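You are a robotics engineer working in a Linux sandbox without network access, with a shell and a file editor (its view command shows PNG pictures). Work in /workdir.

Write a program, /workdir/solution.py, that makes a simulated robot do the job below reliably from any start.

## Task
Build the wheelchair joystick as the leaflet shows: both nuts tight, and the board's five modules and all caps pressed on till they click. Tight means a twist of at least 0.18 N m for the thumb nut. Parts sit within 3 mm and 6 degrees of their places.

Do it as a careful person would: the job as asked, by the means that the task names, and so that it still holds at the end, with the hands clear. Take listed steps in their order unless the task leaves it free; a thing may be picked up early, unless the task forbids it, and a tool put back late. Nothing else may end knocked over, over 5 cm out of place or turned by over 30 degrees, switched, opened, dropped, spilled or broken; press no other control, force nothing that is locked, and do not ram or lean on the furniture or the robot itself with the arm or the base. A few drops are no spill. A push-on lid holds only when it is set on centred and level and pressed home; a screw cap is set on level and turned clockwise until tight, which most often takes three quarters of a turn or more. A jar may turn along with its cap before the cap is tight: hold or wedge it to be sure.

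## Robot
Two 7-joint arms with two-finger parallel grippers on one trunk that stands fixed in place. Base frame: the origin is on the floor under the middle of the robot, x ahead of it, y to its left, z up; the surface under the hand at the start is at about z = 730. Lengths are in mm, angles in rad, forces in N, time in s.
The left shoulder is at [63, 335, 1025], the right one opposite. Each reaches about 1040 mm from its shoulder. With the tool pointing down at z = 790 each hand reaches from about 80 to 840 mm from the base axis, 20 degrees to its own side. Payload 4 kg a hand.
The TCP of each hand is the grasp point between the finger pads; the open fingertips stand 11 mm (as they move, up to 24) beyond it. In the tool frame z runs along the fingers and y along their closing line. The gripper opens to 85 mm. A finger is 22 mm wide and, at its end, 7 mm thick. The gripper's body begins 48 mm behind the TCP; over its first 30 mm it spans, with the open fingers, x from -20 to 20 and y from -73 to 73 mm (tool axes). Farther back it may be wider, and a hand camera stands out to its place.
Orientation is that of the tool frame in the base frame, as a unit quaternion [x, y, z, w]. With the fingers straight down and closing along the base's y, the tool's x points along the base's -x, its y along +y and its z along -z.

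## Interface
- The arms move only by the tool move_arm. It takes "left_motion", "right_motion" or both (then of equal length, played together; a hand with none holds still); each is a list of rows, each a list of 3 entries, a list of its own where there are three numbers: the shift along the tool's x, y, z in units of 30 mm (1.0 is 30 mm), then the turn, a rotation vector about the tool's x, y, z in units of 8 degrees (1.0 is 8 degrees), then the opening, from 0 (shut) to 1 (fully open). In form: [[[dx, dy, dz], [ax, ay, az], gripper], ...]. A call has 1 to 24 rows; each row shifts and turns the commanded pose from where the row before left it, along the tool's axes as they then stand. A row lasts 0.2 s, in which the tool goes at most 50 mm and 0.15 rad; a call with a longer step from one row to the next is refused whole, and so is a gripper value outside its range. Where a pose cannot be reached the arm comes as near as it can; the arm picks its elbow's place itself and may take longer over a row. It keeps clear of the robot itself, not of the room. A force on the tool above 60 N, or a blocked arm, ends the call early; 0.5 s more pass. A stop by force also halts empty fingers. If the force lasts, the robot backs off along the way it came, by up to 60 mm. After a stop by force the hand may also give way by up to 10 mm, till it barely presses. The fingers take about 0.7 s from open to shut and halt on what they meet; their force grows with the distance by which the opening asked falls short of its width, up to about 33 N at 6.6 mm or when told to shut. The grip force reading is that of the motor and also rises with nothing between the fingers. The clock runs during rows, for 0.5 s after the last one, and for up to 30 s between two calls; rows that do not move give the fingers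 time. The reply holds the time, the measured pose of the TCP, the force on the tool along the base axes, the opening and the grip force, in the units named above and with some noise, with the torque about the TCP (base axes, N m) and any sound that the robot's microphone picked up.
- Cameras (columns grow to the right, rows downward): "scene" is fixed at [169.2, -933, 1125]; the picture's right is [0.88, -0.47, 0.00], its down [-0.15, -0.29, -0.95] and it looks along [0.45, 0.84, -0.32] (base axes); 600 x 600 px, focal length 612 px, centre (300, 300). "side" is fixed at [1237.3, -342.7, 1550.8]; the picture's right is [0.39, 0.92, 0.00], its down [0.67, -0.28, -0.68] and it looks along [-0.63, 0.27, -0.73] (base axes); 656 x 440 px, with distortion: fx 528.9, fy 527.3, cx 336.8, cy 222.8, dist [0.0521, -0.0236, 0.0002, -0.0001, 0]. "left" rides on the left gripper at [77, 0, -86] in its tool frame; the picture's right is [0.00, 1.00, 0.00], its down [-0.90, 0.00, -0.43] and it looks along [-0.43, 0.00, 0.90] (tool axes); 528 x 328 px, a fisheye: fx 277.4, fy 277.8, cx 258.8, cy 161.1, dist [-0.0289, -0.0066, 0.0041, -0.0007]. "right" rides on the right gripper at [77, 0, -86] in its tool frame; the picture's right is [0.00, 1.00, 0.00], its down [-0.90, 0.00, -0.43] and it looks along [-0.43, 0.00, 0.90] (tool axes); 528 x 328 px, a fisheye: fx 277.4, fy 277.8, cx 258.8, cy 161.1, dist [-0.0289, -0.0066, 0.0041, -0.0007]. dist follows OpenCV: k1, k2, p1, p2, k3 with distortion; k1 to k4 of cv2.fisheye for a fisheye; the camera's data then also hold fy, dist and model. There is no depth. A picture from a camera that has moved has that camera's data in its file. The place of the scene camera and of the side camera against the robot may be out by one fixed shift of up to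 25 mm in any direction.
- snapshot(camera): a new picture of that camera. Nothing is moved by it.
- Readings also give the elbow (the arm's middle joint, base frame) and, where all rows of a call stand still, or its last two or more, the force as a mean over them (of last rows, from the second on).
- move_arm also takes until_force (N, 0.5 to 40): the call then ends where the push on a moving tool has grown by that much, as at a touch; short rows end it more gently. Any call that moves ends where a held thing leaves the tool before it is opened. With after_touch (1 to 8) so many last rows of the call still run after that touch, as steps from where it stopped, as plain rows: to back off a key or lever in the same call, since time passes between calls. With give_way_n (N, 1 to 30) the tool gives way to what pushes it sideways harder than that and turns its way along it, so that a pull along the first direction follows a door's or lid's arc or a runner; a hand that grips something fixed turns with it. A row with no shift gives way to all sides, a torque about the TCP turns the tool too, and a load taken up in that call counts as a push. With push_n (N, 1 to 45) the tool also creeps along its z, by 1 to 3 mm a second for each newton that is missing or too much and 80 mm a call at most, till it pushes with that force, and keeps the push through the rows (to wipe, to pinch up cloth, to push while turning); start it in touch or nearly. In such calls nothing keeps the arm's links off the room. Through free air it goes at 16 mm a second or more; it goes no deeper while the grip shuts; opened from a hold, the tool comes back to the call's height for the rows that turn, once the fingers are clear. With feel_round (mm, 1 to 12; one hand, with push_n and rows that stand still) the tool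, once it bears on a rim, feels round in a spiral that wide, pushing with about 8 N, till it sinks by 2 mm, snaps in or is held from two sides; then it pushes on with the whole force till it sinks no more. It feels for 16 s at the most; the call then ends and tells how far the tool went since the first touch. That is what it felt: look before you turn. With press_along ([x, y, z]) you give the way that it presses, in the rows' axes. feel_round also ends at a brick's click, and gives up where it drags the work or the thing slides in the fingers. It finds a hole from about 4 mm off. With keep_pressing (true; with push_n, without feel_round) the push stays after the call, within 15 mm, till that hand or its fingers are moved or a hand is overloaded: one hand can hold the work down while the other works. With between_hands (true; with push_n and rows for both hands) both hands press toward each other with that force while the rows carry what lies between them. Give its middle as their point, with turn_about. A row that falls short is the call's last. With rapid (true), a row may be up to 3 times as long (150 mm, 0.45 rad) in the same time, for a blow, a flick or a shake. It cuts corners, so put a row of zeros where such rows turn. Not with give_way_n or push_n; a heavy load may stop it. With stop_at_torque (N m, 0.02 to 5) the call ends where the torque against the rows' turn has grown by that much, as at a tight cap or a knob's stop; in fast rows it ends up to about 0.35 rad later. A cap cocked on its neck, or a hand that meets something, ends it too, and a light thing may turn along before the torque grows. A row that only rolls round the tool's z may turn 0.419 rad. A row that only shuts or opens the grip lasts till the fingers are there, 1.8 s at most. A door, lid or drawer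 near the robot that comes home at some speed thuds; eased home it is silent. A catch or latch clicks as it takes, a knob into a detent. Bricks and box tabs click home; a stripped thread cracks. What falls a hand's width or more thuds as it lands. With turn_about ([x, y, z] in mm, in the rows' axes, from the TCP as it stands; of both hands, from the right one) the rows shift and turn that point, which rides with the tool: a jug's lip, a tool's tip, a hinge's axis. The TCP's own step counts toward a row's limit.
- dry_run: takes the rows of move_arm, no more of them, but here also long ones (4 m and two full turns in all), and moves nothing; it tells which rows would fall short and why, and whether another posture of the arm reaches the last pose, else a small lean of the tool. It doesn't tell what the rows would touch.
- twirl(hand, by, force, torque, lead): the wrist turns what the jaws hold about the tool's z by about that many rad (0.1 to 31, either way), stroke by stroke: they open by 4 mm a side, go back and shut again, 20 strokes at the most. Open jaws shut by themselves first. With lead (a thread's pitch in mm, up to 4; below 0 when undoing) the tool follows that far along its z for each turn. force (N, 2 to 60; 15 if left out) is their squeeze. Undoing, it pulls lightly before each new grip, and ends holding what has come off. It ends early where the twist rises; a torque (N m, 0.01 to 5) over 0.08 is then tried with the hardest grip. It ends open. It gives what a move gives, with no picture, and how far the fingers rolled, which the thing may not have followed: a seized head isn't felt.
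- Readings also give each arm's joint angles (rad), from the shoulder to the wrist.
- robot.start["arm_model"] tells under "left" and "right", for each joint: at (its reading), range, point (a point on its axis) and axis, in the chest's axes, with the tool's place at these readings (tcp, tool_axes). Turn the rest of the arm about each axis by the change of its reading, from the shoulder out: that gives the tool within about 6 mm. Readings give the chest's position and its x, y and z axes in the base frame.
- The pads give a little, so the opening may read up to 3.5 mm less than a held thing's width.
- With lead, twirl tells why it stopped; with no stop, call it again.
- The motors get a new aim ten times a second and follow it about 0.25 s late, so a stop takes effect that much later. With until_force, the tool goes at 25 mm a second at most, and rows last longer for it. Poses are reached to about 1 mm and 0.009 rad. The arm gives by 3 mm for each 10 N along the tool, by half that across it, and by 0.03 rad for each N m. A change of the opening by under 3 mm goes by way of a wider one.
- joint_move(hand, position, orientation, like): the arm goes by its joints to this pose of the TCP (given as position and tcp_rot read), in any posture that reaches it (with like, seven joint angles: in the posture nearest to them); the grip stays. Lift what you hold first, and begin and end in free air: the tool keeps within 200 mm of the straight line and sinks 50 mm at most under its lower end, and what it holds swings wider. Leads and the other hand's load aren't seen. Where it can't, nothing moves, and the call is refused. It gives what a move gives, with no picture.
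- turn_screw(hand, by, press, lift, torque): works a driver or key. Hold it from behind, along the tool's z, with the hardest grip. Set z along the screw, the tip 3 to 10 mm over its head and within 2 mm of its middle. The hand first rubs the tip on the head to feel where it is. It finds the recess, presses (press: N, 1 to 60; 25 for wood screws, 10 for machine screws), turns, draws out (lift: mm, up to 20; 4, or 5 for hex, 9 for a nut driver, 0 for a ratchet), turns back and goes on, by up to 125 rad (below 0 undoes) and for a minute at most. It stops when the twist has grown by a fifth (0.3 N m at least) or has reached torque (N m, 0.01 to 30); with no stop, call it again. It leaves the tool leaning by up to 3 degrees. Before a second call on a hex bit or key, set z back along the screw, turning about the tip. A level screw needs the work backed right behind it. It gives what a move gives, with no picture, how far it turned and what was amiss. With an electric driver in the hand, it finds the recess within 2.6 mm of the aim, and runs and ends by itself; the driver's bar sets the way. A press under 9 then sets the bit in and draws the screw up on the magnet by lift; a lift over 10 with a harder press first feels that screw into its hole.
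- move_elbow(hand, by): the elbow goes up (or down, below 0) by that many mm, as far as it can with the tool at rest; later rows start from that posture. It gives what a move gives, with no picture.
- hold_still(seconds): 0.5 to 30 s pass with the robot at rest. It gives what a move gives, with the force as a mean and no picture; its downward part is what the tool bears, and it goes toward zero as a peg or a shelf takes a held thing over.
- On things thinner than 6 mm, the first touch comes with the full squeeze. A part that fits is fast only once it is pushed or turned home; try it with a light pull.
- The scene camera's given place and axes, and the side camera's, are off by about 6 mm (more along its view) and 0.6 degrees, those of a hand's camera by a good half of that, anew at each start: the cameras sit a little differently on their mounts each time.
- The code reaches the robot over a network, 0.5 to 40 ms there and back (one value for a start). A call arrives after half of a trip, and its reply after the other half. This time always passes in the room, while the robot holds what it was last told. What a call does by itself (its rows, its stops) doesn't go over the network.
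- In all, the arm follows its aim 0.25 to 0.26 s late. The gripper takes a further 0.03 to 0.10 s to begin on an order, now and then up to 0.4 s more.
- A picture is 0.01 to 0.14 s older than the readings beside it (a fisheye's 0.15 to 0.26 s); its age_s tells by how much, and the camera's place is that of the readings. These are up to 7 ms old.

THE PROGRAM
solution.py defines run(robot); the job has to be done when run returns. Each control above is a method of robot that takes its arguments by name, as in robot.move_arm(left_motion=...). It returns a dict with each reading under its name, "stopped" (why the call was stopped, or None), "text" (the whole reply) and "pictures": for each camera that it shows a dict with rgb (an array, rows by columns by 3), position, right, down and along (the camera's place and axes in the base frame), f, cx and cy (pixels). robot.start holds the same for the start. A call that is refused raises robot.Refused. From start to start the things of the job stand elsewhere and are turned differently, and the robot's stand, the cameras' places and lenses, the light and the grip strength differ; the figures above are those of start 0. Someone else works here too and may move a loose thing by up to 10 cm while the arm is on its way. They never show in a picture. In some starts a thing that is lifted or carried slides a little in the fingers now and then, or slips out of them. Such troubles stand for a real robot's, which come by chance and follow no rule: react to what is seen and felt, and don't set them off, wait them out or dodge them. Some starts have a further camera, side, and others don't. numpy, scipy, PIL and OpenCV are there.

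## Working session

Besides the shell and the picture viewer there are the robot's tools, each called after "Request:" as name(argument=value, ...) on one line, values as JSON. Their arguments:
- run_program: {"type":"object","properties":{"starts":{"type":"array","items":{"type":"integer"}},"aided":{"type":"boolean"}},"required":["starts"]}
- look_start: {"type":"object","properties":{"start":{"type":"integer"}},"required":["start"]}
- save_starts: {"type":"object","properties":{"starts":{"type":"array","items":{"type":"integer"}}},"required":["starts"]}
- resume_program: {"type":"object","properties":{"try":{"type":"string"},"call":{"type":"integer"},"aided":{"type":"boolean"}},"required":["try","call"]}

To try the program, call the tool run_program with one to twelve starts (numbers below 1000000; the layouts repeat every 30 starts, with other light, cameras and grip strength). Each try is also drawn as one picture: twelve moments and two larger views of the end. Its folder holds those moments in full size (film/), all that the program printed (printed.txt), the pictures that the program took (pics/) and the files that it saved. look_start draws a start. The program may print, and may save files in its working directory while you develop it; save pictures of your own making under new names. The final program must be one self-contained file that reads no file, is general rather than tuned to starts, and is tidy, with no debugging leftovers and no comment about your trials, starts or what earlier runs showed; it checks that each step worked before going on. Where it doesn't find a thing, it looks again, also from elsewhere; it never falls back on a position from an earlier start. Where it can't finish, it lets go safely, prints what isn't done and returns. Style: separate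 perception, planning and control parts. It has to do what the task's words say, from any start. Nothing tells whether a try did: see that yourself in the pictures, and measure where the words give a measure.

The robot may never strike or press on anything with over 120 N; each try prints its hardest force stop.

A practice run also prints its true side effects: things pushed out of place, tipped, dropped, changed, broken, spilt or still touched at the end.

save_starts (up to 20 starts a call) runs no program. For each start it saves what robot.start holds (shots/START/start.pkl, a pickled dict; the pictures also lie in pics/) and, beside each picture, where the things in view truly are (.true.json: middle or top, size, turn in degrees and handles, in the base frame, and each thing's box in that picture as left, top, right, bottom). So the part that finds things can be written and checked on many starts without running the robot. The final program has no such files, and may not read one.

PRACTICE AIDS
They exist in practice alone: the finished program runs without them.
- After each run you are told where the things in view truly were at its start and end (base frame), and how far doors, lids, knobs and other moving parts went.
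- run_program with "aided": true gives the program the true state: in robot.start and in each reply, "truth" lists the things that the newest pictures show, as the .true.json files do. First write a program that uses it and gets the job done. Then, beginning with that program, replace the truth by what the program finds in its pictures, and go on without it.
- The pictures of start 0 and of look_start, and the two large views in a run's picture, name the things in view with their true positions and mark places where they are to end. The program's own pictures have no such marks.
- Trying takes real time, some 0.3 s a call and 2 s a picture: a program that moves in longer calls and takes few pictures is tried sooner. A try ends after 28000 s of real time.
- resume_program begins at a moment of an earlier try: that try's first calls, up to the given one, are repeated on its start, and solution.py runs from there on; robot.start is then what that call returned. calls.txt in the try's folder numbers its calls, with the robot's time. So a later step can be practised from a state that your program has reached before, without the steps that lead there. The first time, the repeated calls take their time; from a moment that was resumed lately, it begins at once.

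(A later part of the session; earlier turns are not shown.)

```bash
cd /workdir && cat src/34_measure.py src/36_fallen.py src/60_control.py
```

```text
# ======================================================================================
# Perception: fine measuring by edges, and calibration of the hand cameras
# ======================================================================================

@dataclass
class Edges:
    """Visible edge points of a shape in one view, and where the picture has them."""
    view: View
    points: np.ndarray
    normals: np.ndarray
    contrast: np.ndarray
    pixels: np.ndarray
    weights: np.ndarray = None

    def errors(self, camera_from_shape):
        return ((self.view.pixels(apply(camera_from_shape, self.points)) - self.pixels) * self.normals).sum(1)


def visible_edges(view, shape, T, others=()):
    """The edges of shape at T that view should show, with the change of colour across each."""
    eye = view.eye
    points, tangents = shape.edges(apply(inverse(T), eye))
    world = apply(T, points)
    pixels = view.project(world)
    along = view.project(world + 0.1 * tangents @ T[:3, :3].T) - pixels
    distance = np.linalg.norm(world - eye, axis=1)
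    seen = view.shows(pixels) & (np.linalg.norm(along, axis=1) * distance > 0.03 * view.focal[0])
    points, pixels, distance = points[seen], pixels[seen], distance[seen]
    normals = unit(along[seen]) @ np.array([[0.0, 1.0], [-1.0, 0.0]])
    rays = view.rays((pixels + np.array([-0.15, 0.15, -1.2, 1.2])[:, None, None] * normals).reshape(-1, 2))
    depth, colour, owner = render([(shape, T), *others], eye, rays)
    colour = np.minimum(colour, BRIGHTEST * TABLE_TOP / view.table_at(apply(T, shape.middle)))
    depth, colour, owner = depth.reshape(4, -1), colour.reshape(4, len(points), 3), owner.reshape(4, -1)
    own = (np.abs(depth[:2] - distance) < 1.5) & (owner[:2] == 0)
    keep = own.any(0) & (depth[:2].min(0) > distance - 1.5)
    keep &= (np.abs(depth[0] - depth[1]) > 3) | (np.linalg.norm(colour[1] - colour[0], axis=1) > 4)
    contrast = (colour[1] - colour[0] + colour[3] - colour[2]) / 2
    return Edges(view, points[keep], normals[keep], contrast[keep], pixels[keep])


def snap_edges(edges, reach):
    """Moves each edge point to the best matching edge of the picture within reach pixels."""
    steps = np.arange(-reach - 1, reach + 1.01, 0.5)
    normals = edges.normals[:, None, None]
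    sideways = normals[..., ::-1] * [1, -1] * np.array([-1.0, 0.0, 1.0])[:, None]
    taps = edges.pixels[:, None, None] + normals * steps[:, None, None] + sideways
    profile = edges.view.sample(edges.view.rgb, taps).mean(2)
    gradient = profile[:, 2:] - profile[:, :-2]
    trust = np.clip((np.linalg.norm(edges.contrast, axis=1, keepdims=True) - 25) / 50, 0, 0.85)
    signed = (gradient * unit(edges.contrast)[:, None]).sum(-1)
    unsigned = np.linalg.norm(gradient, axis=-1) * np.where(signed < 0, 1 - trust, 1)
    strength = trust * np.maximum(signed, 0) + (1 - trust) * unsigned
    left, mid, right, offsets = strength[:, :-2], strength[:, 1:-1], strength[:, 2:], steps[2:-2]
    merit = np.where((mid > left) & (mid >= right), np.sqrt(mid) * np.exp(-0.5 * (offsets / reach) ** 2), 0)
    best = np.arange(len(merit)), merit.argmax(1)
    curvature = np.minimum(left[best] - 2 * mid[best] + right[best], -1e-6)
    offset = offsets[best[1]] + 0.25 * np.clip((left[best] - right[best]) / curvature, -1, 1)
    weights = np.where(merit[best] > 0, np.clip((mid[best] - 2.5) / 18, 0, 1), 0)
    return replace(edges, pixels=edges.pixels + offset[:, None] * edges.normals, weights=weights)


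def robust_solve(errors, weights, spread, scale, start):
    """Parameters near start that make errors(parameters) small; spread is how far each may be from zero."""
    x, here = start.copy(), errors(start)
    steps = np.minimum(spread, 1.0) * 1e-3
    slope = np.column_stack([(errors(x + d) - here) / h for d, h in zip(np.diag(steps), steps)])
    for _ in range(4):
        trust = weights / (1 + (here / scale) ** 2) ** 2
        normal = slope.T @ (slope * trust[:, None]) + np.diag(1 / spread ** 2)
        x -= np.linalg.solve(normal, slope.T @ (trust * here) + x / spread ** 2)
        here = errors(x)
    return x, here


ON_TABLE = (5, 5, 0, 0, 0, 0.2)


def fit(views, shape, T, others=(), spread=ON_TABLE, pivot=None, reaches=(3, 2, 1.5)):
    """Fits shape to the edges of the views by shifts and turns in the frame pivot, within spread.

    Returns the pose and the share of the shape's strong edges that the pictures have there.
    """
    pivot = pose(*T[:3, 3]) if pivot is None else pivot
    spread, local, x, share = np.maximum(spread, 1e-5), inverse(pivot) @ T, np.zeros(6), 0.0

    def errors(x):
        moved = pivot @ rigid(x[:3], x[3:]) @ local
        return np.concatenate([edges.errors(inverse(edges.view.pose) @ moved) for edges in found])

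    for reach in reaches:
        found = [visible_edges(view, shape, T, others) for view in views]
        found = [snap_edges(edges, reach) for edges in found if len(edges.points) >= 12]
        if not found:
            return T, 0.0
        weights = np.concatenate([edges.weights for edges in found])
        x, residuals = robust_solve(errors, weights, spread, reach / 2.5, x)
        T = pivot @ rigid(x[:3], x[3:]) @ local
        expected = np.minimum(np.linalg.norm(np.vstack([edges.contrast for edges in found]), axis=1), 80) + 1
        share = np.average((np.abs(residuals) < 1) & (weights > 0.2), weights=expected)
    return T, share


def calibrate(views, things):
    """Adjusts the camera's mount, and the poses of things, till the views of that camera agree."""
    mount, nominal = views[0].mount, Mount().pose
    sightings = []
    for view, thing in itertools.product(views, things):
        if np.linalg.norm(view.eye - thing.pose[:3, 3]) < 420:
            others = [(other.shape, other.pose) for other in things if other is not thing]
            score, T = match(view, thing.shape, [thing.pose], 15, others)
            if score > 0.75:
                sightings.append((view, thing, T, others))
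    seen = [thing for thing in things if sum(thing is sighting[1] for sighting in sightings) > 1]
    sightings = [sighting for sighting in sightings if sighting[1] in seen]
    spread = np.array([6, 6, 6, 0.02, 0.02, 0.02] + [10, 10, 0.2] * len(seen))
    x, first = np.zeros(len(spread)), [thing.pose for thing in seen]

    def unpack(x):
        return nominal @ rigid(x[:3], x[3:6]), {
            thing: T @ pose(dx, dy, 0, yaw) for thing, T, (dx, dy, yaw) in zip(seen, first, x[6:].reshape(-1, 3))}

    def errors(x):
        mounted, poses = unpack(x)
        return np.concatenate([edges.errors(inverse(edges.view.tool @ mounted) @ poses[thing])
                               for thing, edges in found])

    for reach, scale in ((3, 8), (4, 2), (3, 1.2), (2, 0.8), (1.5, 0.6)):
        found = [(thing, visible_edges(view, thing.shape, T if scale > 5 else thing.pose, others))
                 for view, thing, T, others in sightings]
        found = [(thing, snap_edges(edges, reach)) for thing, edges in found if len(edges.points) > 12]
        weights = np.concatenate([edges.weights for _, edges in found])
        x, residuals = robust_solve(errors, weights, spread, scale, x)
        mount.pose, poses = unpack(x)
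        for thing in seen:
            thing.pose = poses[thing]
    return np.median(np.abs(residuals[weights > 0.3]))


def locate(view, scene, thing):
    """Measures a thing near where it is believed to be; None if it is not there."""
    shape, others, step = thing.shape, scene.shapes(thing), yaw_step(thing.shape)
    towards = apply(thing.pose, shape.middle) - view.eye

    def in_line(T):
        middle = apply(T, shape.middle)
        return shifted(T, view.eye + towards * (middle[2] - view.eye[2]) / towards[2] - middle)

    if shape.radius < SMALL:
        families = [turned_about_middle(shape, stance, angles) for stance in thing.stances()
                    for angles in np.array_split(np.arange(0, thing.repeat(stance) or 1e-3, step / 2),
                                                 1 + (thing.repeat(stance) > 4))]
    else:
        rises = [TABLE + floor - thing.pose[2, 3] for floor in thing.floors] if len(thing.floors) > 1 else [0]
        angles = (-step, 0, step) if thing.repeat(thing.pose) else (0,)
        families = [turned_about_middle(shape, shifted(thing.pose, UP * rise), angles) for rise in rises]
    fits = []
    for family in families:
        score, T = match(view, shape, [in_line(T) for T in family], 14, others)
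        if np.linalg.norm((apply(T, shape.middle) - apply(thing.pose, shape.middle))[:2]) > 10:
            score, T = match(view, shape, [T], 14, others)
        T, share = fit([view], shape, T, others + view.carried, ON_TABLE if thing.repeat(T) else (5, 5, 0, 0, 0, 0))
        far = shape.radius > 100 and math.dist(T[:2, 3], thing.pose[:2, 3]) > 8
        if share > 0.35 and score + share / 2 > 0.8 and not far:
            expected = T[:3, 2] @ (UP + thing.pose[:3, 2])
            fits.append((share - 0.3 * math.log(1.01 - min(score, 1)) + 0.04 * expected, T))
    return max(fits, key=lambda found: found[0], default=(0, None))[1]


def still_there(view, scene, part):
    """Whether a part is where it was measured, seen with the fingers round it and in their shadow."""
    here, nearby = (match(view, part.shape, [part.pose], reach, scene.shapes(part), 0.8)[0] for reach in (1.5, 8))
    return here > max(0.35, nearby - 0.06)


def review(view, scene):
    """Checks the things that view should show well, and looks in it for those that are gone."""
    gone = []
    for thing in (*scene.loose(), scene.rest):
        if thing.pose is None or thing.perched or np.linalg.norm(thing.pose[:3, 3] - view.eye) > 340:
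            continue
        points, others = apply(thing.pose, thing.shape.points[::7]), scene.shapes(thing)
        hidden = render(others + view.carried, view.eye, unit(points - view.eye))[2] >= 0
        if np.mean(view.shows(view.project(points)) & ~hidden) > 0.75:
            score = match(view, thing.shape, [thing.pose], 8, others)[0]
            if score < 0.3 or score < 0.55 and fit([view], thing.shape, thing.pose, others)[1] < 0.7:
                gone.append(thing)
    for thing in gone:
        thing.lose()
    for thing in gone:
        search(Map([view], thing.last_place, (130 + thing.shape.radius,) * 2), scene, [thing])
    return gone


def measure_seat(view, scene, part):
    """The pose of the seat of a part, and the direction in which it goes off that seat."""
    base = scene.base.pose
    if part.carrier is None:
        return base @ part.seat, UP
    carrier = scene.part(part.carrier)
    T, _ = fit([view], carrier.shape, base @ carrier.seat, scene.assembly(carrier) + view.carried,
               (0.4, 0.4, 0, 0.03, 0.03, 0) if part.on_stick else (0.7, 0.7, 0, 0, 0, 0.01), reaches=(4, 2, 1.5))
    return T @ inverse(carrier.seat) @ part.seat, T[:3, 2]


def measure_fitted(view, scene, part):
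    """The pose of a part that was put on its seat, or None if the view does not show it there."""
    seat = scene.base.pose @ part.seat
    T, share = fit([view], part.shape, seat, scene.assembly(part), (2, 2, 0, 0, 0, 0.05 * bool(part.period)),
                   reaches=(4, 2, 1.5))
    return T if share > 0.2 else None


def measure_turned(view, scene, part):
    """The pose of a fitted part that is free to turn on its seat."""
    seat, others = scene.base.pose @ part.seat, scene.assembly(part)
    poses = [seat @ pose(yaw=yaw) for yaw in np.arange(0, part.period, 0.06)]
    T = match(view, part.shape, poses, 4, [other for other in others if other[1][2, 3] > seat[2, 3]])[1]
    return fit([view], part.shape, T, others)[0]
# ======================================================================================
# Perception: parts that have fallen onto the assembly
# ======================================================================================

def sighted(views, shape, T, reach, others, ground):
    """The likeness of shape, turned as in T, in the views, and the pose at which their lines of sight to it meet."""
    found = [match(view, shape, [T], reach, others, ground=ground) for view in views]
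    middle, scores = apply(T, shape.middle), np.array([score for score, _ in found])
    across = [np.eye(3) - np.outer(*[unit(apply(at, shape.middle) - view.eye)] * 2) for view, (_, at) in zip(views, found)]
    shifts = [at[:3, 3] - T[:3, 3] for _, at in found]
    shift = np.linalg.solve(sum(w * A for w, A in zip(scores ** 3, across)) + 1e-4 * np.eye(3),
                            sum(w * A @ b for w, A, b in zip(scores ** 3, across, shifts)))
    misses = np.array([np.linalg.norm(A @ (shift - b)) for A, b in zip(across, shifts)])
    if not TABLE < middle[2] + shift[2] < TABLE + 130:
        return 0.0, T
    return np.mean(scores / (1 + (misses / (3 + shape.radius / 10)) ** 2)), shifted(T, shift)


def climb(views, shape, T, others, ground):
    """Turns shape about its middle, in ever smaller steps, as long as the views agree better; likeness and pose."""
    reach = 5 + shape.radius / 10
    best = sighted(views, shape, T, reach, others, ground)
    for step in np.array([2, 2, 1, 1, 0.5]) * min(0.15, 8 / shape.radius):
        for axis in np.vstack([np.eye(3), -np.eye(3)]):
            pivot = best[1] @ pose(*shape.middle)
            turned = pivot @ rigid(turn=step * axis) @ pose(*-shape.middle)
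            best = max(best, sighted(views, shape, turned, reach, others, ground), key=lambda guess: guess[0])
    return best


def find_perched(views, scene, part):
    """The likeness and the pose of a part that lies on the assembly or leans against it, from several views."""
    shape, base, others = part.shape, scene.base, scene.shapes(scene.base, part)
    ground = [(base.shape, fit(views, base.shape, base.pose, others, (2, 2, 0, 0, 0, 0.02))[0])]
    height, guesses = min(part.seat[2, 3], 48) + shape.middle[2] + 0.1 * shape.radius, []
    for x, turn in itertools.product((-80, 0, 80), part.tumbles()):
        T = shifted(turn, apply(base.pose, (x, 0, height)) - apply(turn, shape.middle))
        poses = turned_about_middle(shape, T, np.arange(0, part.repeat(T) or 1e-3, 1.5 * yaw_step(shape)))
        guesses += [match(view, shape, poses, 48, others, ground=ground) for view in views]
    for keep, improve in ((12, lambda T: sighted(views, shape, T, 20 + shape.radius / 5, others, ground)),
                          (3, lambda T: climb(views, shape, T, others, ground))):
        guesses = [improve(T) for _, T in sorted(guesses, key=lambda guess: -guess[0])[:keep]]
    score, T = max(guesses, key=lambda guess: guess[0])
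    fitted, share = fit(views, shape, T, others, (2, 2, 3, 0.1, 0.1, 0.1), pose(*apply(T, shape.middle)))
    return (score + share) / 2, fitted if share > 0.4 else T
# ======================================================================================
# Control: the arms
# ======================================================================================

EASY_POSTURES = {"left": [-0.3, 0.25, 0.25, 1.8, -0.1, 1.1, 1.55], "right": [-0.8, 0.35, -0.4, 1.8, 0.1, 1.15, 1.3]}


class Setback(Exception):
    """A step did not work out; it can be tried again."""


@dataclass
class Load:
    part: Part
    hold: np.ndarray                # the part in the tool frame
    width: float
    place: np.ndarray               # a pose in which it could lie on the table
    askew: bool = False             # it has shifted in a way that is not known


class Arm:
    """One arm with its gripper and camera. Moves start from the measured pose, so errors do not add up."""

    def __init__(self, robot, hand, readings):
        self.robot, self.hand, self.readings = robot, hand, readings
        self.mount, self.opening, self.load, self.sounds = Mount(), 85.0, None, []
        self.fell_short, self.strength = False, 0.0

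    def reading(self, name):
        return np.array(self.readings[f"{self.hand}_{name}"], float)

    @property
    def pose(self):
        return rigid(self.reading("position"), Rotation.from_quat(self.reading("tcp_rot")).as_rotvec())

    @property
    def width(self):
        return float(self.reading("gripper_width"))

    @property
    def roll(self):
        return math.pi - SIDES[self.hand] * self.reading("joint angles")[6]

    @property
    def cramped(self):
        """Whether the arm has run into its limits, or its wrist has folded over and will do so."""
        return self.fell_short or (self.reading("joint angles")[5] < 0 and not self.load)

    @property
    def carried(self):
        return [(self.load.part.shape, self.load.hold)] if self.load else []

    @property
    def bodies(self):
        return hand_bodies(min(85, max(self.width, self.opening)), self.carried)

    def row(self, shift=(0, 0, 0), turn=(0, 0, 0)):
        return [[float(v) / 30 for v in shift], [math.degrees(v) / 8 for v in turn], min(1.0, self.opening / 85)]

    def rows(self, poses, step):
        rows, here = [], self.pose
        for T in poses:
            start, way = here, inverse(here) @ T
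            count = math.ceil(max(1, np.linalg.norm(way[:3, 3]) / step, np.linalg.norm(turn_of(way)) / 0.145))
            for share in np.arange(1, count + 1) / count:
                there = start @ rigid(way[:3, 3] * share, turn_of(way) * share)
                way_on, here = inverse(here) @ there, there
                rows.append(self.row(way_on[:3, 3], turn_of(way_on)))
        return rows

    def note(self, reply):
        """Takes in the reply to a move; tells why that was stopped, if it was."""
        self.readings.update(reply)
        self.strength = max(self.strength, float(self.reading("grip_force")))
        self.sounds += [sound for line in reply["text"].splitlines() if line.startswith("heard:")
                        for sound in ("snap", "pop", "crack") if sound in line]
        if self.load:
            self.check_load(reply["stopped"] or "")
        return reply["stopped"]

    def play(self, rows, **options):
        """Plays rows and tells whether they were stopped."""
        return any(self.note(self.robot.move_arm(**{f"{self.hand}_motion": rows[first:first + 24]}, **options))
                   for first in range(0, len(rows), 24))

    def check_load(self, stopped):
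        load = self.load
        if self.width < 2 or "left the tool" in stopped:
            self.load, load.part.last_place = None, self.pose[:3, 3]
            raise Setback(f"the {load.part.name} slipped out of the fingers")
        if abs(self.width - load.width) > 1.8 and not load.askew:
            load.askew = True
            raise Setback(f"the {load.part.name} shifted in the fingers")

    def move(self, poses, step=48, rest=0):
        """Goes through the poses in free air and rests for so many rows."""
        if self.play(self.rows(poses, step) + [self.row()] * rest):
            raise Setback(f"the {self.hand} arm was stopped on its way")
        error = inverse(poses[-1]) @ self.pose
        if np.linalg.norm(error[:3, 3]) > 20 or np.linalg.norm(turn_of(error)) > 0.08:
            self.fell_short = True
            raise Setback(f"the {self.hand} arm fell short")

    def unwind(self, T):
        """Rises to the height of T, goes there, and takes up an easy posture."""
        risen = shifted(self.pose, UP * max(0, T[2, 3] - self.pose[2, 3]))
        self.play(self.rows([risen, shifted(risen, T[:3, 3] - risen[:3, 3])], 40))
        self.fell_short = False
        self.note(self.robot.joint_move(hand=self.hand, position=T[:3, 3].tolist(), like=EASY_POSTURES[self.hand],
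                                        orientation=Rotation.from_matrix(T[:3, :3]).as_quat().tolist()))

    def settle(self, T, within=0.45):
        """Comes to rest at T as exactly as the arm allows."""
        for _ in range(2):
            error = inverse(T) @ self.pose
            if np.linalg.norm(error[:2, 3]) < within and abs(error[2, 3]) < 2 and np.linalg.norm(turn_of(error)) < 0.005:
                return
            self.move([T], 20, rest=2)
        if np.linalg.norm(self.pose[:3, 3] - T[:3, 3]) > 3:
            raise Setback(f"the {self.hand} arm fell short")

    def advance(self, T, step, force):
        """Goes towards T till the push on the tool has grown by force; tells whether it did."""
        return self.play(self.rows([T], step), until_force=force)

    def feel_in(self):
        """Lets a held part that bears on a rim find its way in."""
        self.play([self.row()] * 2, push_n=8, feel_round=5)

    def wiggle_in(self):
        """Frees a held part that binds, by small turns under a light push."""
        self.play([self.row(turn=(0, 0, turn)) for turn in (0.02, -0.02, -0.02, 0.02) * 3] + [self.row()], push_n=8)

    def set_opening(self, opening, rest=1):
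        self.opening = opening
        self.play([self.row()] * rest)

    def let_go(self, opening):
        self.load = None
        self.set_opening(opening, 2)

    def turn(self, angle, opening, rest=0, **options):
        """Sets the opening, then rolls about the tool's axis; tells whether that was stopped."""
        wait, self.opening = opening != self.opening, opening
        count = math.ceil(abs(angle) / 0.41)
        rows = [self.row()] * wait + [self.row(turn=(0, 0, angle / count))] * count + [self.row()] * rest
        return self.play(rows, **options)

    def meets_twist(self, torque, angle):
        """Tries to turn what is between the open fingers on by angle; tells whether it resisted with that torque."""
        stopped = self.note(self.robot.twirl(hand=self.hand, by=angle, force=60, torque=torque, lead=THREAD_PITCH))
        return "rose to the torque" in (stopped or "")

    def look(self):
        picture = self.robot.snapshot(camera=self.hand)["pictures"][self.hand]
        return View(picture, self.reading("position"), min(85.0, self.width), self.mount, self.carried)
```

```bash
cd /workdir && cat src/50_plan.py
```

```text
# ======================================================================================
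# Planning: reach, clearance, grasps, free places and routes
# ======================================================================================

SIDES = {"left": 1, "right": -1}
DOWNWARD = np.diag([-1.0, 1.0, -1.0, 1.0])
LOOK_BACK = 60.0                    # how far behind a grasp the hand stands to look at the part
WORK_PLACE = np.array([480.0, 0.0])  # where both arms reach well
QUARTER_TURNS = [(-0.55, math.pi / 2), (0.98, -math.pi / 2)]     # the tool's pitch at the grasp, and its change
NO_WAY = math.inf


def tool_pose(position, yaw, tilt=(0, 0, 0)):
    """The tool pointing down, at yaw 0 with its camera towards the robot, then tilted."""
    return rigid(position, tilt) @ pose(yaw=yaw) @ DOWNWARD


def tool_angles(T):
    axis = np.array([T[1, 2], -T[0, 2], 0.0])
    tilt = unit(axis) * math.atan2(np.linalg.norm(axis), -T[2, 2])
    return yaw_of(rigid(turn=-tilt) @ T @ DOWNWARD), tilt


def backed(T, distance):
    return T @ pose(z=-distance)


def parking(hand):
    return tool_pose((400, 520 * SIDES[hand], 980), 2.2 * SIDES[hand])


def wrist_of(hand, T):
    """Where the wrist is, seen from the shoulder."""
    return T[:3, 3] - 310 * T[:3, 2] - (63, 335 * SIDES[hand], 1025)


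def bearing_of(hand, T):
    return math.atan2(*wrist_of(hand, T)[1::-1])


def roll_of(hand, T):
    """The turn of the tool against the arm, which must stay between 0 and a full turn."""
    return (tool_angles(T)[0] - bearing_of(hand, T)) % (2 * math.pi)


def strain(hand, T):
    """How awkward a pose of the tool is for an arm: 0 at ease, NO_WAY out of reach."""
    reach, across = np.linalg.norm(wrist_of(hand, T)), -SIDES[hand] * T[1, 3]
    if not 265 < reach < 712 or across > min(300, T[0, 3] - 130):
        return NO_WAY
    roll = abs(wrap(roll_of(hand, T)))
    if roll < (2.4 if T[2, 0] > 0.75 else 0.25):
        return NO_WAY
    return max(0, reach - 650) / 60 + max(0, 330 - reach) / 40 + max(0, across - 100) / 100 + 4 * max(0, 0.7 - roll)


def hand_bodies(opening, load=()):
    """The shapes that move with the tool, with their poses in its frame."""
    return [(hand_shape(round(opening)), np.eye(4)), (wrist_shape(), np.eye(4)), *load]


def clearance(bodies, T, obstacles, most):
    """How near the bodies come to the obstacles with the tool at T, up to most."""
    for (body, local), (shape, at) in itertools.product(bodies, obstacles):
        most = gap(shape, at, body, T @ local, most)
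        if most <= 0:
            break
    return most


def cleared(bodies, T, obstacles, margin, direction=UP):
    """T, moved along direction till the bodies are clear of the obstacles by margin."""
    while (room := clearance(bodies, T, obstacles, margin)) < margin:
        T = shifted(T, direction * max(3, margin - room))
    return T


def working_cost(hand, T, width, obstacles, back):
    """The cost of working at T and as far as back behind it, and an opening that has room there."""
    cost = max(strain(hand, T), strain(hand, backed(T, back)))
    if cost == NO_WAY:
        return NO_WAY, width
    options, shut = [], clearance(hand_bodies(width), T, obstacles, 3)
    if shut < 1:
        return NO_WAY, width
    for spare, narrowness in ((14, 0), (9, 0.7), (5, 1.5)):
        room = clearance(hand_bodies(width + spare), T, obstacles, 8)
        options.append((narrowness + 8 / room - 1 if room > 1 else NO_WAY, width + spare))
        if room > 5:
            break
    crowding, opening = min(options)
    return cost + crowding + 3 / shut - 1, opening


@dataclass
class Stop:
    """A pose of the tool at which a part is gripped or let go, with the opening of the fingers there."""
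    cost: float
    tool: np.ndarray
    opening: float
    place: np.ndarray               # the pose of the part there


@dataclass
class Transfer:
    """A way to move a part: to its seat if there is no spot, else to that spot on the table."""
    part: Part
    hand: str
    pick: Stop
    hold: np.ndarray                # the part in the tool frame
    width: float
    spot: Stop = None


def holds_of(part, floor, pitch=0.0, to_seat=True):
    """The ways to hold an upright part that stands at that height: its pose in the tool frame, width and cost."""
    sine = math.sin(pitch)
    usable = [grip for grip in part.grips if floor + grip.height > TABLE and not (grip.y and to_seat)]
    for (rank, grip), flip in itertools.product(enumerate(usable), (0, math.pi)):
        if flip and not (part.period or grip.x):
            continue
        tips = pose(grip.x, grip.y, grip.height + 11 * abs(sine), grip.yaw + flip) @ pose(-11 * sine * math.cos(pitch))
        yield inverse(backed(tips @ rigid(turn=(0, pitch, 0)) @ DOWNWARD, finger_tip(grip.width))), grip.width, 2 * rank


def stops_at(hand, poses, hold, width, obstacles, back):
    """The usable stops for a part at any of the poses, the cheapest first."""
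    stops = []
    for T in poses:
        cost, opening = working_cost(hand, T @ inverse(hold), width, obstacles, back)
        if cost < NO_WAY:
            stops.append(Stop(cost, T @ inverse(hold), opening, T))
    return sorted(stops, key=lambda stop: stop.cost)


def seat_stops(scene, hand, part, hold, width):
    """The stops at the seat of a part, from which it can also be lifted clear of the assembly."""
    seat = scene.base.pose @ part.seat
    over_stick = abs(part.seat[0, 3] - STICK_X) < part.shape.high[0]
    back = max(LOOK_BACK, over_stick * (scene.base.shape.high[2] + 16 - part.seat[2, 3]))
    return stops_at(hand, part.equivalents(seat), hold, width, scene.shapes(part), back)


def cheapest_pair(hand, picks, places):
    """The cost of the best pick and place, counting the turn of the wrist between them, and the pick."""
    rolls = [[roll_of(hand, stop.tool) for stop in stops] for stops in (picks, places)]
    return min(((pick.cost + place.cost + 0.15 * abs(a - b), pick) for pick, a in zip(picks, rolls[0])
                for place, b in zip(places, rolls[1])), key=lambda pair: pair[0], default=(NO_WAY, None))


def plan_transfer(scene, part, handicaps):
    """How to take a part to its seat, or else what to move first so that this can be done; None if nothing helps.

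    handicaps tells for each hand what its use adds to the cost.
    """
    if part.perched:
        return plan_salvage(scene, part, handicaps)
    if not seats_in_reach(scene.base.pose, 705):
        return plan_base_move(scene, handicaps)
    if lean_of(part.pose) > 0.3:
        return plan_righting(scene, part, handicaps) or plan_clearing(scene, part, handicaps)
    obstacles = scene.shapes(part)

    @lru_cache
    def seatings(floor):
        return [(hand, hold, width, cost, places) for hand in HANDS for hold, width, cost in holds_of(part, floor)
                if (places := seat_stops(scene, hand, part, hold, width))]

    def direct(T, handicaps):
        options = []
        for hand, hold, width, extra, places in seatings(T[2, 3]):
            picks = stops_at(hand, part.equivalents(T), hold, width, obstacles, LOOK_BACK)
            cost, pick = cheapest_pair(hand, picks, places)
            options.append((cost + extra + handicaps[hand], Transfer(part, hand, pick, hold, width)))
        return min(options, key=lambda option: option[0], default=(NO_WAY, None))

    cost, transfer = direct(part.pose, handicaps)
    if cost < NO_WAY:
        return transfer
    if not seatings(TABLE):
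        return plan_base_move(scene, handicaps)
    least = min(extra + places[0].cost for *_, extra, places in seatings(TABLE))
    ferry = plan_ferry(scene, part, handicaps, (scene.base.pose @ part.seat)[:2, 3],
                       lambda T: direct(T, dict.fromkeys(HANDS, 0))[0] < least + 1.7)
    return ferry or plan_clearing(scene, part, handicaps)


def seats_in_reach(T, limit):
    """Whether, with the base at T, each of its ends is within the reach of an arm."""
    return all(any(290 < np.linalg.norm(wrist_of(hand, tool_pose(apply(T, (x, 0, z)), 0))) < limit for hand in HANDS)
               for x, z in ((STUD_X, 140), (-STUD_X, 140), (STICK_X, 170), (0, 160)))


def plan_base_move(scene, handicaps):
    here = scene.base.pose[:2, 3]
    return plan_ferry(scene, scene.base, handicaps, WORK_PLACE,
                      lambda T: seats_in_reach(T, 685) and math.dist(T[:2, 3], here) > 15)


def plan_clearing(scene, part, handicaps):
    """How to take a neighbour out of the way that leaves the hand no room at a part."""
    def apart(other, T):
        return gap(other.shape, T, part.shape, part.pose, 70)

    others = [other for other in scene.loose() if other is not part and other.pose is not None]
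    for other in sorted(others, key=lambda other: apart(other, other.pose)):
        if apart(other, other.pose) < 60 and lean_of(other.pose) < 0.3:
            if transfer := plan_ferry(scene, other, handicaps, other.pose[:2, 3], lambda T: apart(other, T) >= 70):
                return transfer
    return None


def plan_ferry(scene, part, handicaps, goal, suits):
    """How to take a part to a free spot near goal that suits; the tool is pitched or rolled if need be."""
    obstacles, transfers = scene.shapes(part), []
    for pitch, roll in itertools.product((0, 0.27, -0.27, 0.52, 0.79), (0, 0.13, -0.13)):
        if transfers and transfers[0].pick.cost < 2 * abs(pitch) + 20 * abs(roll):
            continue
        for hand, (hold, width, extra) in itertools.product(HANDS, holds_of(part, TABLE, pitch, False)):
            tips = pose(z=finger_tip(width))
            rolled = pose(z=abs(roll) * width / 2) @ tips @ rigid(turn=(roll, 0, 0)) @ inverse(tips) @ hold
            for pick in stops_at(hand, part.equivalents(part.pose), rolled, width, obstacles, LOOK_BACK)[:1]:
                pick.cost += extra + handicaps[hand] + 2 * abs(pitch) + 20 * abs(roll)
                transfers.append(Transfer(part, hand, pick, hold, width))
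        transfers.sort(key=lambda transfer: transfer.pick.cost)
    for transfer in transfers[:4]:
        transfer.spot = plan_spot(scene, part, transfer.hand, transfer.hold, transfer.width,
                                  shifted(part.pose, UP * (TABLE - part.pose[2, 3])), goal, suits)
        if transfer.spot:
            return transfer
    return None


def plan_salvage(scene, part, handicaps):
    """How to take a part that has fallen onto the assembly to the table, in whatever grip has room."""
    obstacles, T, options = scene.shapes(part), part.pose, []
    holds = [(hold, width, cost + 2 * abs(pitch), same, pose(*T[:2, 3], TABLE, yaw_of(same)))
             for pitch in (0, 0.3, -0.3) for hold, width, cost in holds_of(part, T[2, 3], pitch, False)
             for same in part.equivalents(T) if lean_of(T) < 0.6]
    holds += [(hold, width, cost + 3, T, shifted(part.resting(T), [*T[:2, 3], 0])) for hold, width, cost in pinches(part, T)]
    for hand, (hold, width, cost, at, lying) in itertools.product(HANDS, holds):
        for pick in stops_at(hand, [at], hold, width, obstacles, LOOK_BACK):
            if apply(pick.tool, hand_shape(round(pick.opening)).points)[:, 2].min() > TABLE + 1:
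                options.append((pick.cost + cost + handicaps[hand], Transfer(part, hand, pick, hold, width), lying))
    for _, transfer, lying in sorted(options, key=lambda option: option[0])[:3]:
        transfer.spot = plan_spot(scene, part, transfer.hand, transfer.hold, transfer.width, lying, T[:2, 3])
        if transfer.spot:
            return transfer
    return None


def pinches(part, T):
    """Ways to take a part at T, however it is turned, from above: its pose in the tool frame, width and cost."""
    points, (x, y, z) = apply(T, part.shape.points), apply(T, part.shape.middle)
    frames = [pose(x, y, z, yaw) for yaw in np.arange(0, 6.28, math.pi / 12)]
    across = [apply(inverse(frame), points)[:, 1] for frame in frames]
    widths = np.ptp(across, axis=1)
    for frame, sides, width, before, after in zip(frames, across, widths, np.roll(widths, 1), np.roll(widths, -1)):
        if width < min(before + 0.3, after + 0.3, 70):
            for share, pitch in itertools.product((0.8, 0.4, 0), (0, 0.4, -0.4)):
                tips = frame @ pose(0, sides.min() + width / 2, share * (points[:, 2].min() - z)) @ rigid(turn=(0, pitch, 0))
                yield inverse(backed(tips @ DOWNWARD, finger_tip(width))) @ T, width, 3 * (0.8 - share) + 2 * abs(pitch)


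def turning_holds(part, T, pitch, turn):
    """Ways to hold a fallen part at T with the tool at that pitch, and to turn it about the fingers' closing line.

    Gives the part's pose in the tool frame, its width, and its pose when it lies on the table again.
    """
    middle, widths = apply(T, part.shape.middle), {grip.yaw: grip.width for grip in part.grips}
    for same, (yaw, width), flip in itertools.product(part.equivalents(T), widths.items(), (0, math.pi)):
        closing = (same @ pose(yaw=yaw + flip))[:3, 1]
        after = part.resting(rigid(turn=turn * closing) @ T)
        if abs(closing[2]) > 0.1 or (turn and after[2, 2] < T[2, 2] + 0.5):
            continue
        tips = pose(*middle, math.atan2(-closing[0], closing[1])) @ rigid(turn=(0, pitch, 0)) @ DOWNWARD @ pose(z=6)
        for lying in (np.eye(4), after @ inverse(T)):
            lowest = apply(lying @ tips, [(-11, 0, 0), (11, 0, 0)])[:, 2].min()
            tips = shifted(tips, lying[2, :3] * max(0, TABLE + 2 - lowest))
        yield inverse(backed(tips, finger_tip(width))) @ T, width, shifted(after, [*T[:2, 3], 0])


def plan_righting(scene, part, handicaps):
    """How to turn a fallen part a quarter nearer to upright, or else to lay it where that can be done."""
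    obstacles = scene.shapes(part)

    def picks(T, ways):
        return [(pick.cost + abs(pitch), Transfer(part, hand, pick, hold, width), after)
                for pitch, turn in ways for hold, width, after in turning_holds(part, T, pitch, turn)
                for hand in HANDS for pick in stops_at(hand, [T], hold, width, obstacles, LOOK_BACK)]

    def suits(T):
        return any(cost < 1.5 for cost, *_ in picks(T, QUARTER_TURNS[:1]))

    for ways, test in ((QUARTER_TURNS, lambda T: True), ([(0, 0), (0.35, 0)], suits)):
        options = sorted(picks(part.pose, ways), key=lambda option: option[0] + handicaps[option[1].hand])
        for _, transfer, after in options[:3]:
            transfer.spot = plan_spot(scene, part, transfer.hand, transfer.hold, transfer.width, after, WORK_PLACE, test)
            if transfer.spot:
                return transfer
    return None


def plan_spot(scene, part, hand, hold, width, start, goal, suits=lambda T: True):
    """A stop at which the hand can set a part down on free table, lying as at start, on its way to goal."""
    obstacles, (x, y) = scene.shapes(part), np.mgrid[250:900:20, -600:600:20].reshape(2, -1)
    order = np.argsort(np.hypot(x - start[0, 3], y - start[1, 3]) + 1.3 * np.hypot(x - goal[0], y - goal[1]))
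    yaws = math.pi / 6 * np.array([0, 1, -1, 2, -2, 3, -3, 4, -4, 5, -5, 6])
    load, stance = [(part.shape, hold)], shifted(start, [*-start[:2, 3], 0])
    for bodies, margin, dearest in ((load + hand_bodies(width), 25, 1.5), (load, 14, 5)):
        for i, yaw in itertools.product(order, yaws):
            T = pose(x[i], y[i], 0, yaw) @ stance
            tool = T @ inverse(hold)
            if any(cv2.pointPolygonTest(scene.area, corner[:2], False) < 0 for corner in apply(T, part.shape.corners)):
                continue
            if strain(hand, tool) < dearest and clearance(bodies, tool, obstacles, margin) >= margin:
                cost, opening = working_cost(hand, tool, width, obstacles, LOOK_BACK)
                if cost < dearest and suits(T):
                    return Stop(cost, tool, opening, T)
    return None


def plan_vantages(scene, hand, point, distance, bodies):
    """Poses from which the camera of a hand sees the point from about that far, the easiest first."""
    obstacles, options = scene.shapes(), []
    for pitch, yaw in itertools.product((0, 0.35, 0.7), np.arange(0, 6.28, math.pi / 6)):
        T = backed(pose(*point[:2], TABLE, yaw) @ rigid(turn=(0, pitch, 0)) @ DOWNWARD, distance)
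        if strain(hand, T) < NO_WAY and clearance(bodies, T, obstacles, 20) >= 20:
            options.append((strain(hand, T) + 2 * pitch, T))
    return sorted(options, key=lambda option: option[0])


def plan_seat_view(scene, hand, part, tool, bodies):
    """A pose near the seat from which the camera sees it past the held part."""
    half_x, half_y = np.abs(apply(bodies[-1][1], part.shape.corners)).max(0)[:2]
    shifts = [(0, side * (half_y + 50 + 0.35 * half_x)) for side in (1, -1)]
    options = []
    for penalty, (dx, dy) in zip((1, 1, 0, 2), shifts + [(-half_x - 18, 0), (0, 0)] * int(half_x < 40)):
        T = cleared(bodies, backed(tool, 25) @ pose(dx, dy), scene.shapes(), 24)
        T[2, 3] = max(T[2, 3], TABLE + 3 * half_x ** 0.8)
        options.append((penalty + min(strain(hand, T), 10), T))
    return min(options, key=lambda option: option[0])[1]


def plan_stroke(scene, hand, tool, opening):
    """The longest turn of the tool about the upright through its TCP that has room: its first pose and its size."""
    step, bodies, obstacles = 0.1, hand_bodies(opening), scene.shapes()
    bearing = bearing_of(hand, tool)
    poses = [tool_pose(tool[:3, 3], bearing + roll) for roll in np.arange(5.4, 0.85, -step)]
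    runs, count = ndimage.label([clearance(bodies, T, obstacles, 4) >= 4 for T in poses])
    longest = max((np.flatnonzero(runs == run + 1) for run in range(count)), key=len, default=[0])[:34]
    return poses[longest[0]], step * (len(longest) - 1)


def sweep(hand, start, roll, goal, step):
    """Poses one row apart on the straight way to goal; the tool turns the way that its wrist allows."""
    (yaw0, tilt0), (yaw1, tilt1) = tool_angles(start), tool_angles(goal)
    about = roll_of(hand, goal) - roll + bearing_of(hand, goal) - bearing_of(hand, start)
    turn = about + wrap(yaw1 - yaw0 - about)
    shift = goal[:3, 3] - start[:3, 3]
    count = math.ceil(max(1, np.linalg.norm(shift) / step, (abs(turn) + np.linalg.norm(tilt1 - tilt0)) / 0.14))
    return [tool_pose(start[:3, 3] + share * shift, yaw0 + share * turn, tilt0 + share * (tilt1 - tilt0))
            for share in np.linspace(0, 1, count + 1)]


def plan_route(scene, hand, start, roll, goal, bodies, margin=16):
    """Poses that lead to goal clear of everything; a load is carried as low as that allows."""
    loaded, obstacles, routes = len(bodies) > 2, scene.shapes() + scene.hideouts(), []
    line = sweep(hand, start, roll, goal, 30 if loaded else 42)
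    far = math.dist(start[:2, 3], goal[:2, 3]) > 60
    for bow in (0, 90, 180, -70, 270):
        path, needed = [], []
        for share, T in zip(np.linspace(0, 1, len(line)), line):
            T = shifted(T, (-bow * math.sin(math.pi * share), 0, 0))
            lowest = min(apply(T @ local, body.corners)[:, 2].min() for body, local in bodies)
            lift = TABLE + (25 if loaded else 100 * far) - lowest
            T = cleared(bodies, shifted(T, UP * (lift if loaded and far else max(lift, 0))), obstacles, margin)
            path.append(T)
            needed.append(T[2, 3])
        needed = ndimage.maximum_filter1d(needed, 3)
        heights = np.minimum(np.maximum.accumulate(needed), np.maximum.accumulate(needed[::-1])[::-1])
        path = [shifted(T, UP * (z - T[2, 3])) for T, z in zip(path, heights)]
        reaches = np.array([np.linalg.norm(wrist_of(hand, T)) for T in path])
        excess = max(0, heights.max() - max(start[2, 3], goal[2, 3], TABLE + 170))
        cost = abs(bow) + 3 * excess + 40 * (max(0, reaches.max() - 720) + max(0, 255 - reaches.min()))
        routes.append((cost, path + [goal]))
        if cost < abs(bow) + 60 or not far:
            break
    return min(routes, key=lambda route: route[0])[1]


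def spread_out(hand, vantages, count, roll):
    """So many easy vantages whose rolls lie well apart, in the order that suits a wrist at roll."""
    chosen = []
    for _ in range(min(count, len(vantages))):
        def merit(vantage):
            apart = min((abs(wrap(roll_of(hand, vantage[1]) - roll_of(hand, T))) for T in chosen), default=0)
            return 2 * min(apart, 5 / count) - vantage[0] - 0.1 * abs(roll_of(hand, vantage[1]) - roll)
        chosen.append(max(vantages, key=merit)[1])
    return sorted(chosen, key=lambda T: abs(roll_of(hand, T) - roll))


def plan_calibration(scene, hand, things, bodies):
    """Three vantages round the place, within easy reach, that has the most to show."""
    def interest(point):
        near = sum(math.sqrt(thing.shape.radius) * math.exp(-(math.dist(thing.pose[:2, 3], point) / 110) ** 2)
                   for thing in things)
        return near / (1 + 3 * strain(hand, tool_pose((*point, TABLE + 150), math.pi)))
    point = max(itertools.product(range(380, 640, 30), range(-450, 451, 30)), key=interest)
    vantages = spread_out(hand, plan_vantages(scene, hand, point, 150, bodies), 3, math.pi - SIDES[hand] * 1.5)
    aside = [cleared(bodies, T @ pose(*shift), scene.shapes(), 20) for T, shift in zip(vantages, ((0, 55), (45, 0), (0, -55)))]
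    return [T if strain(hand, T) < NO_WAY else centred for T, centred in zip(aside, vantages)]
```

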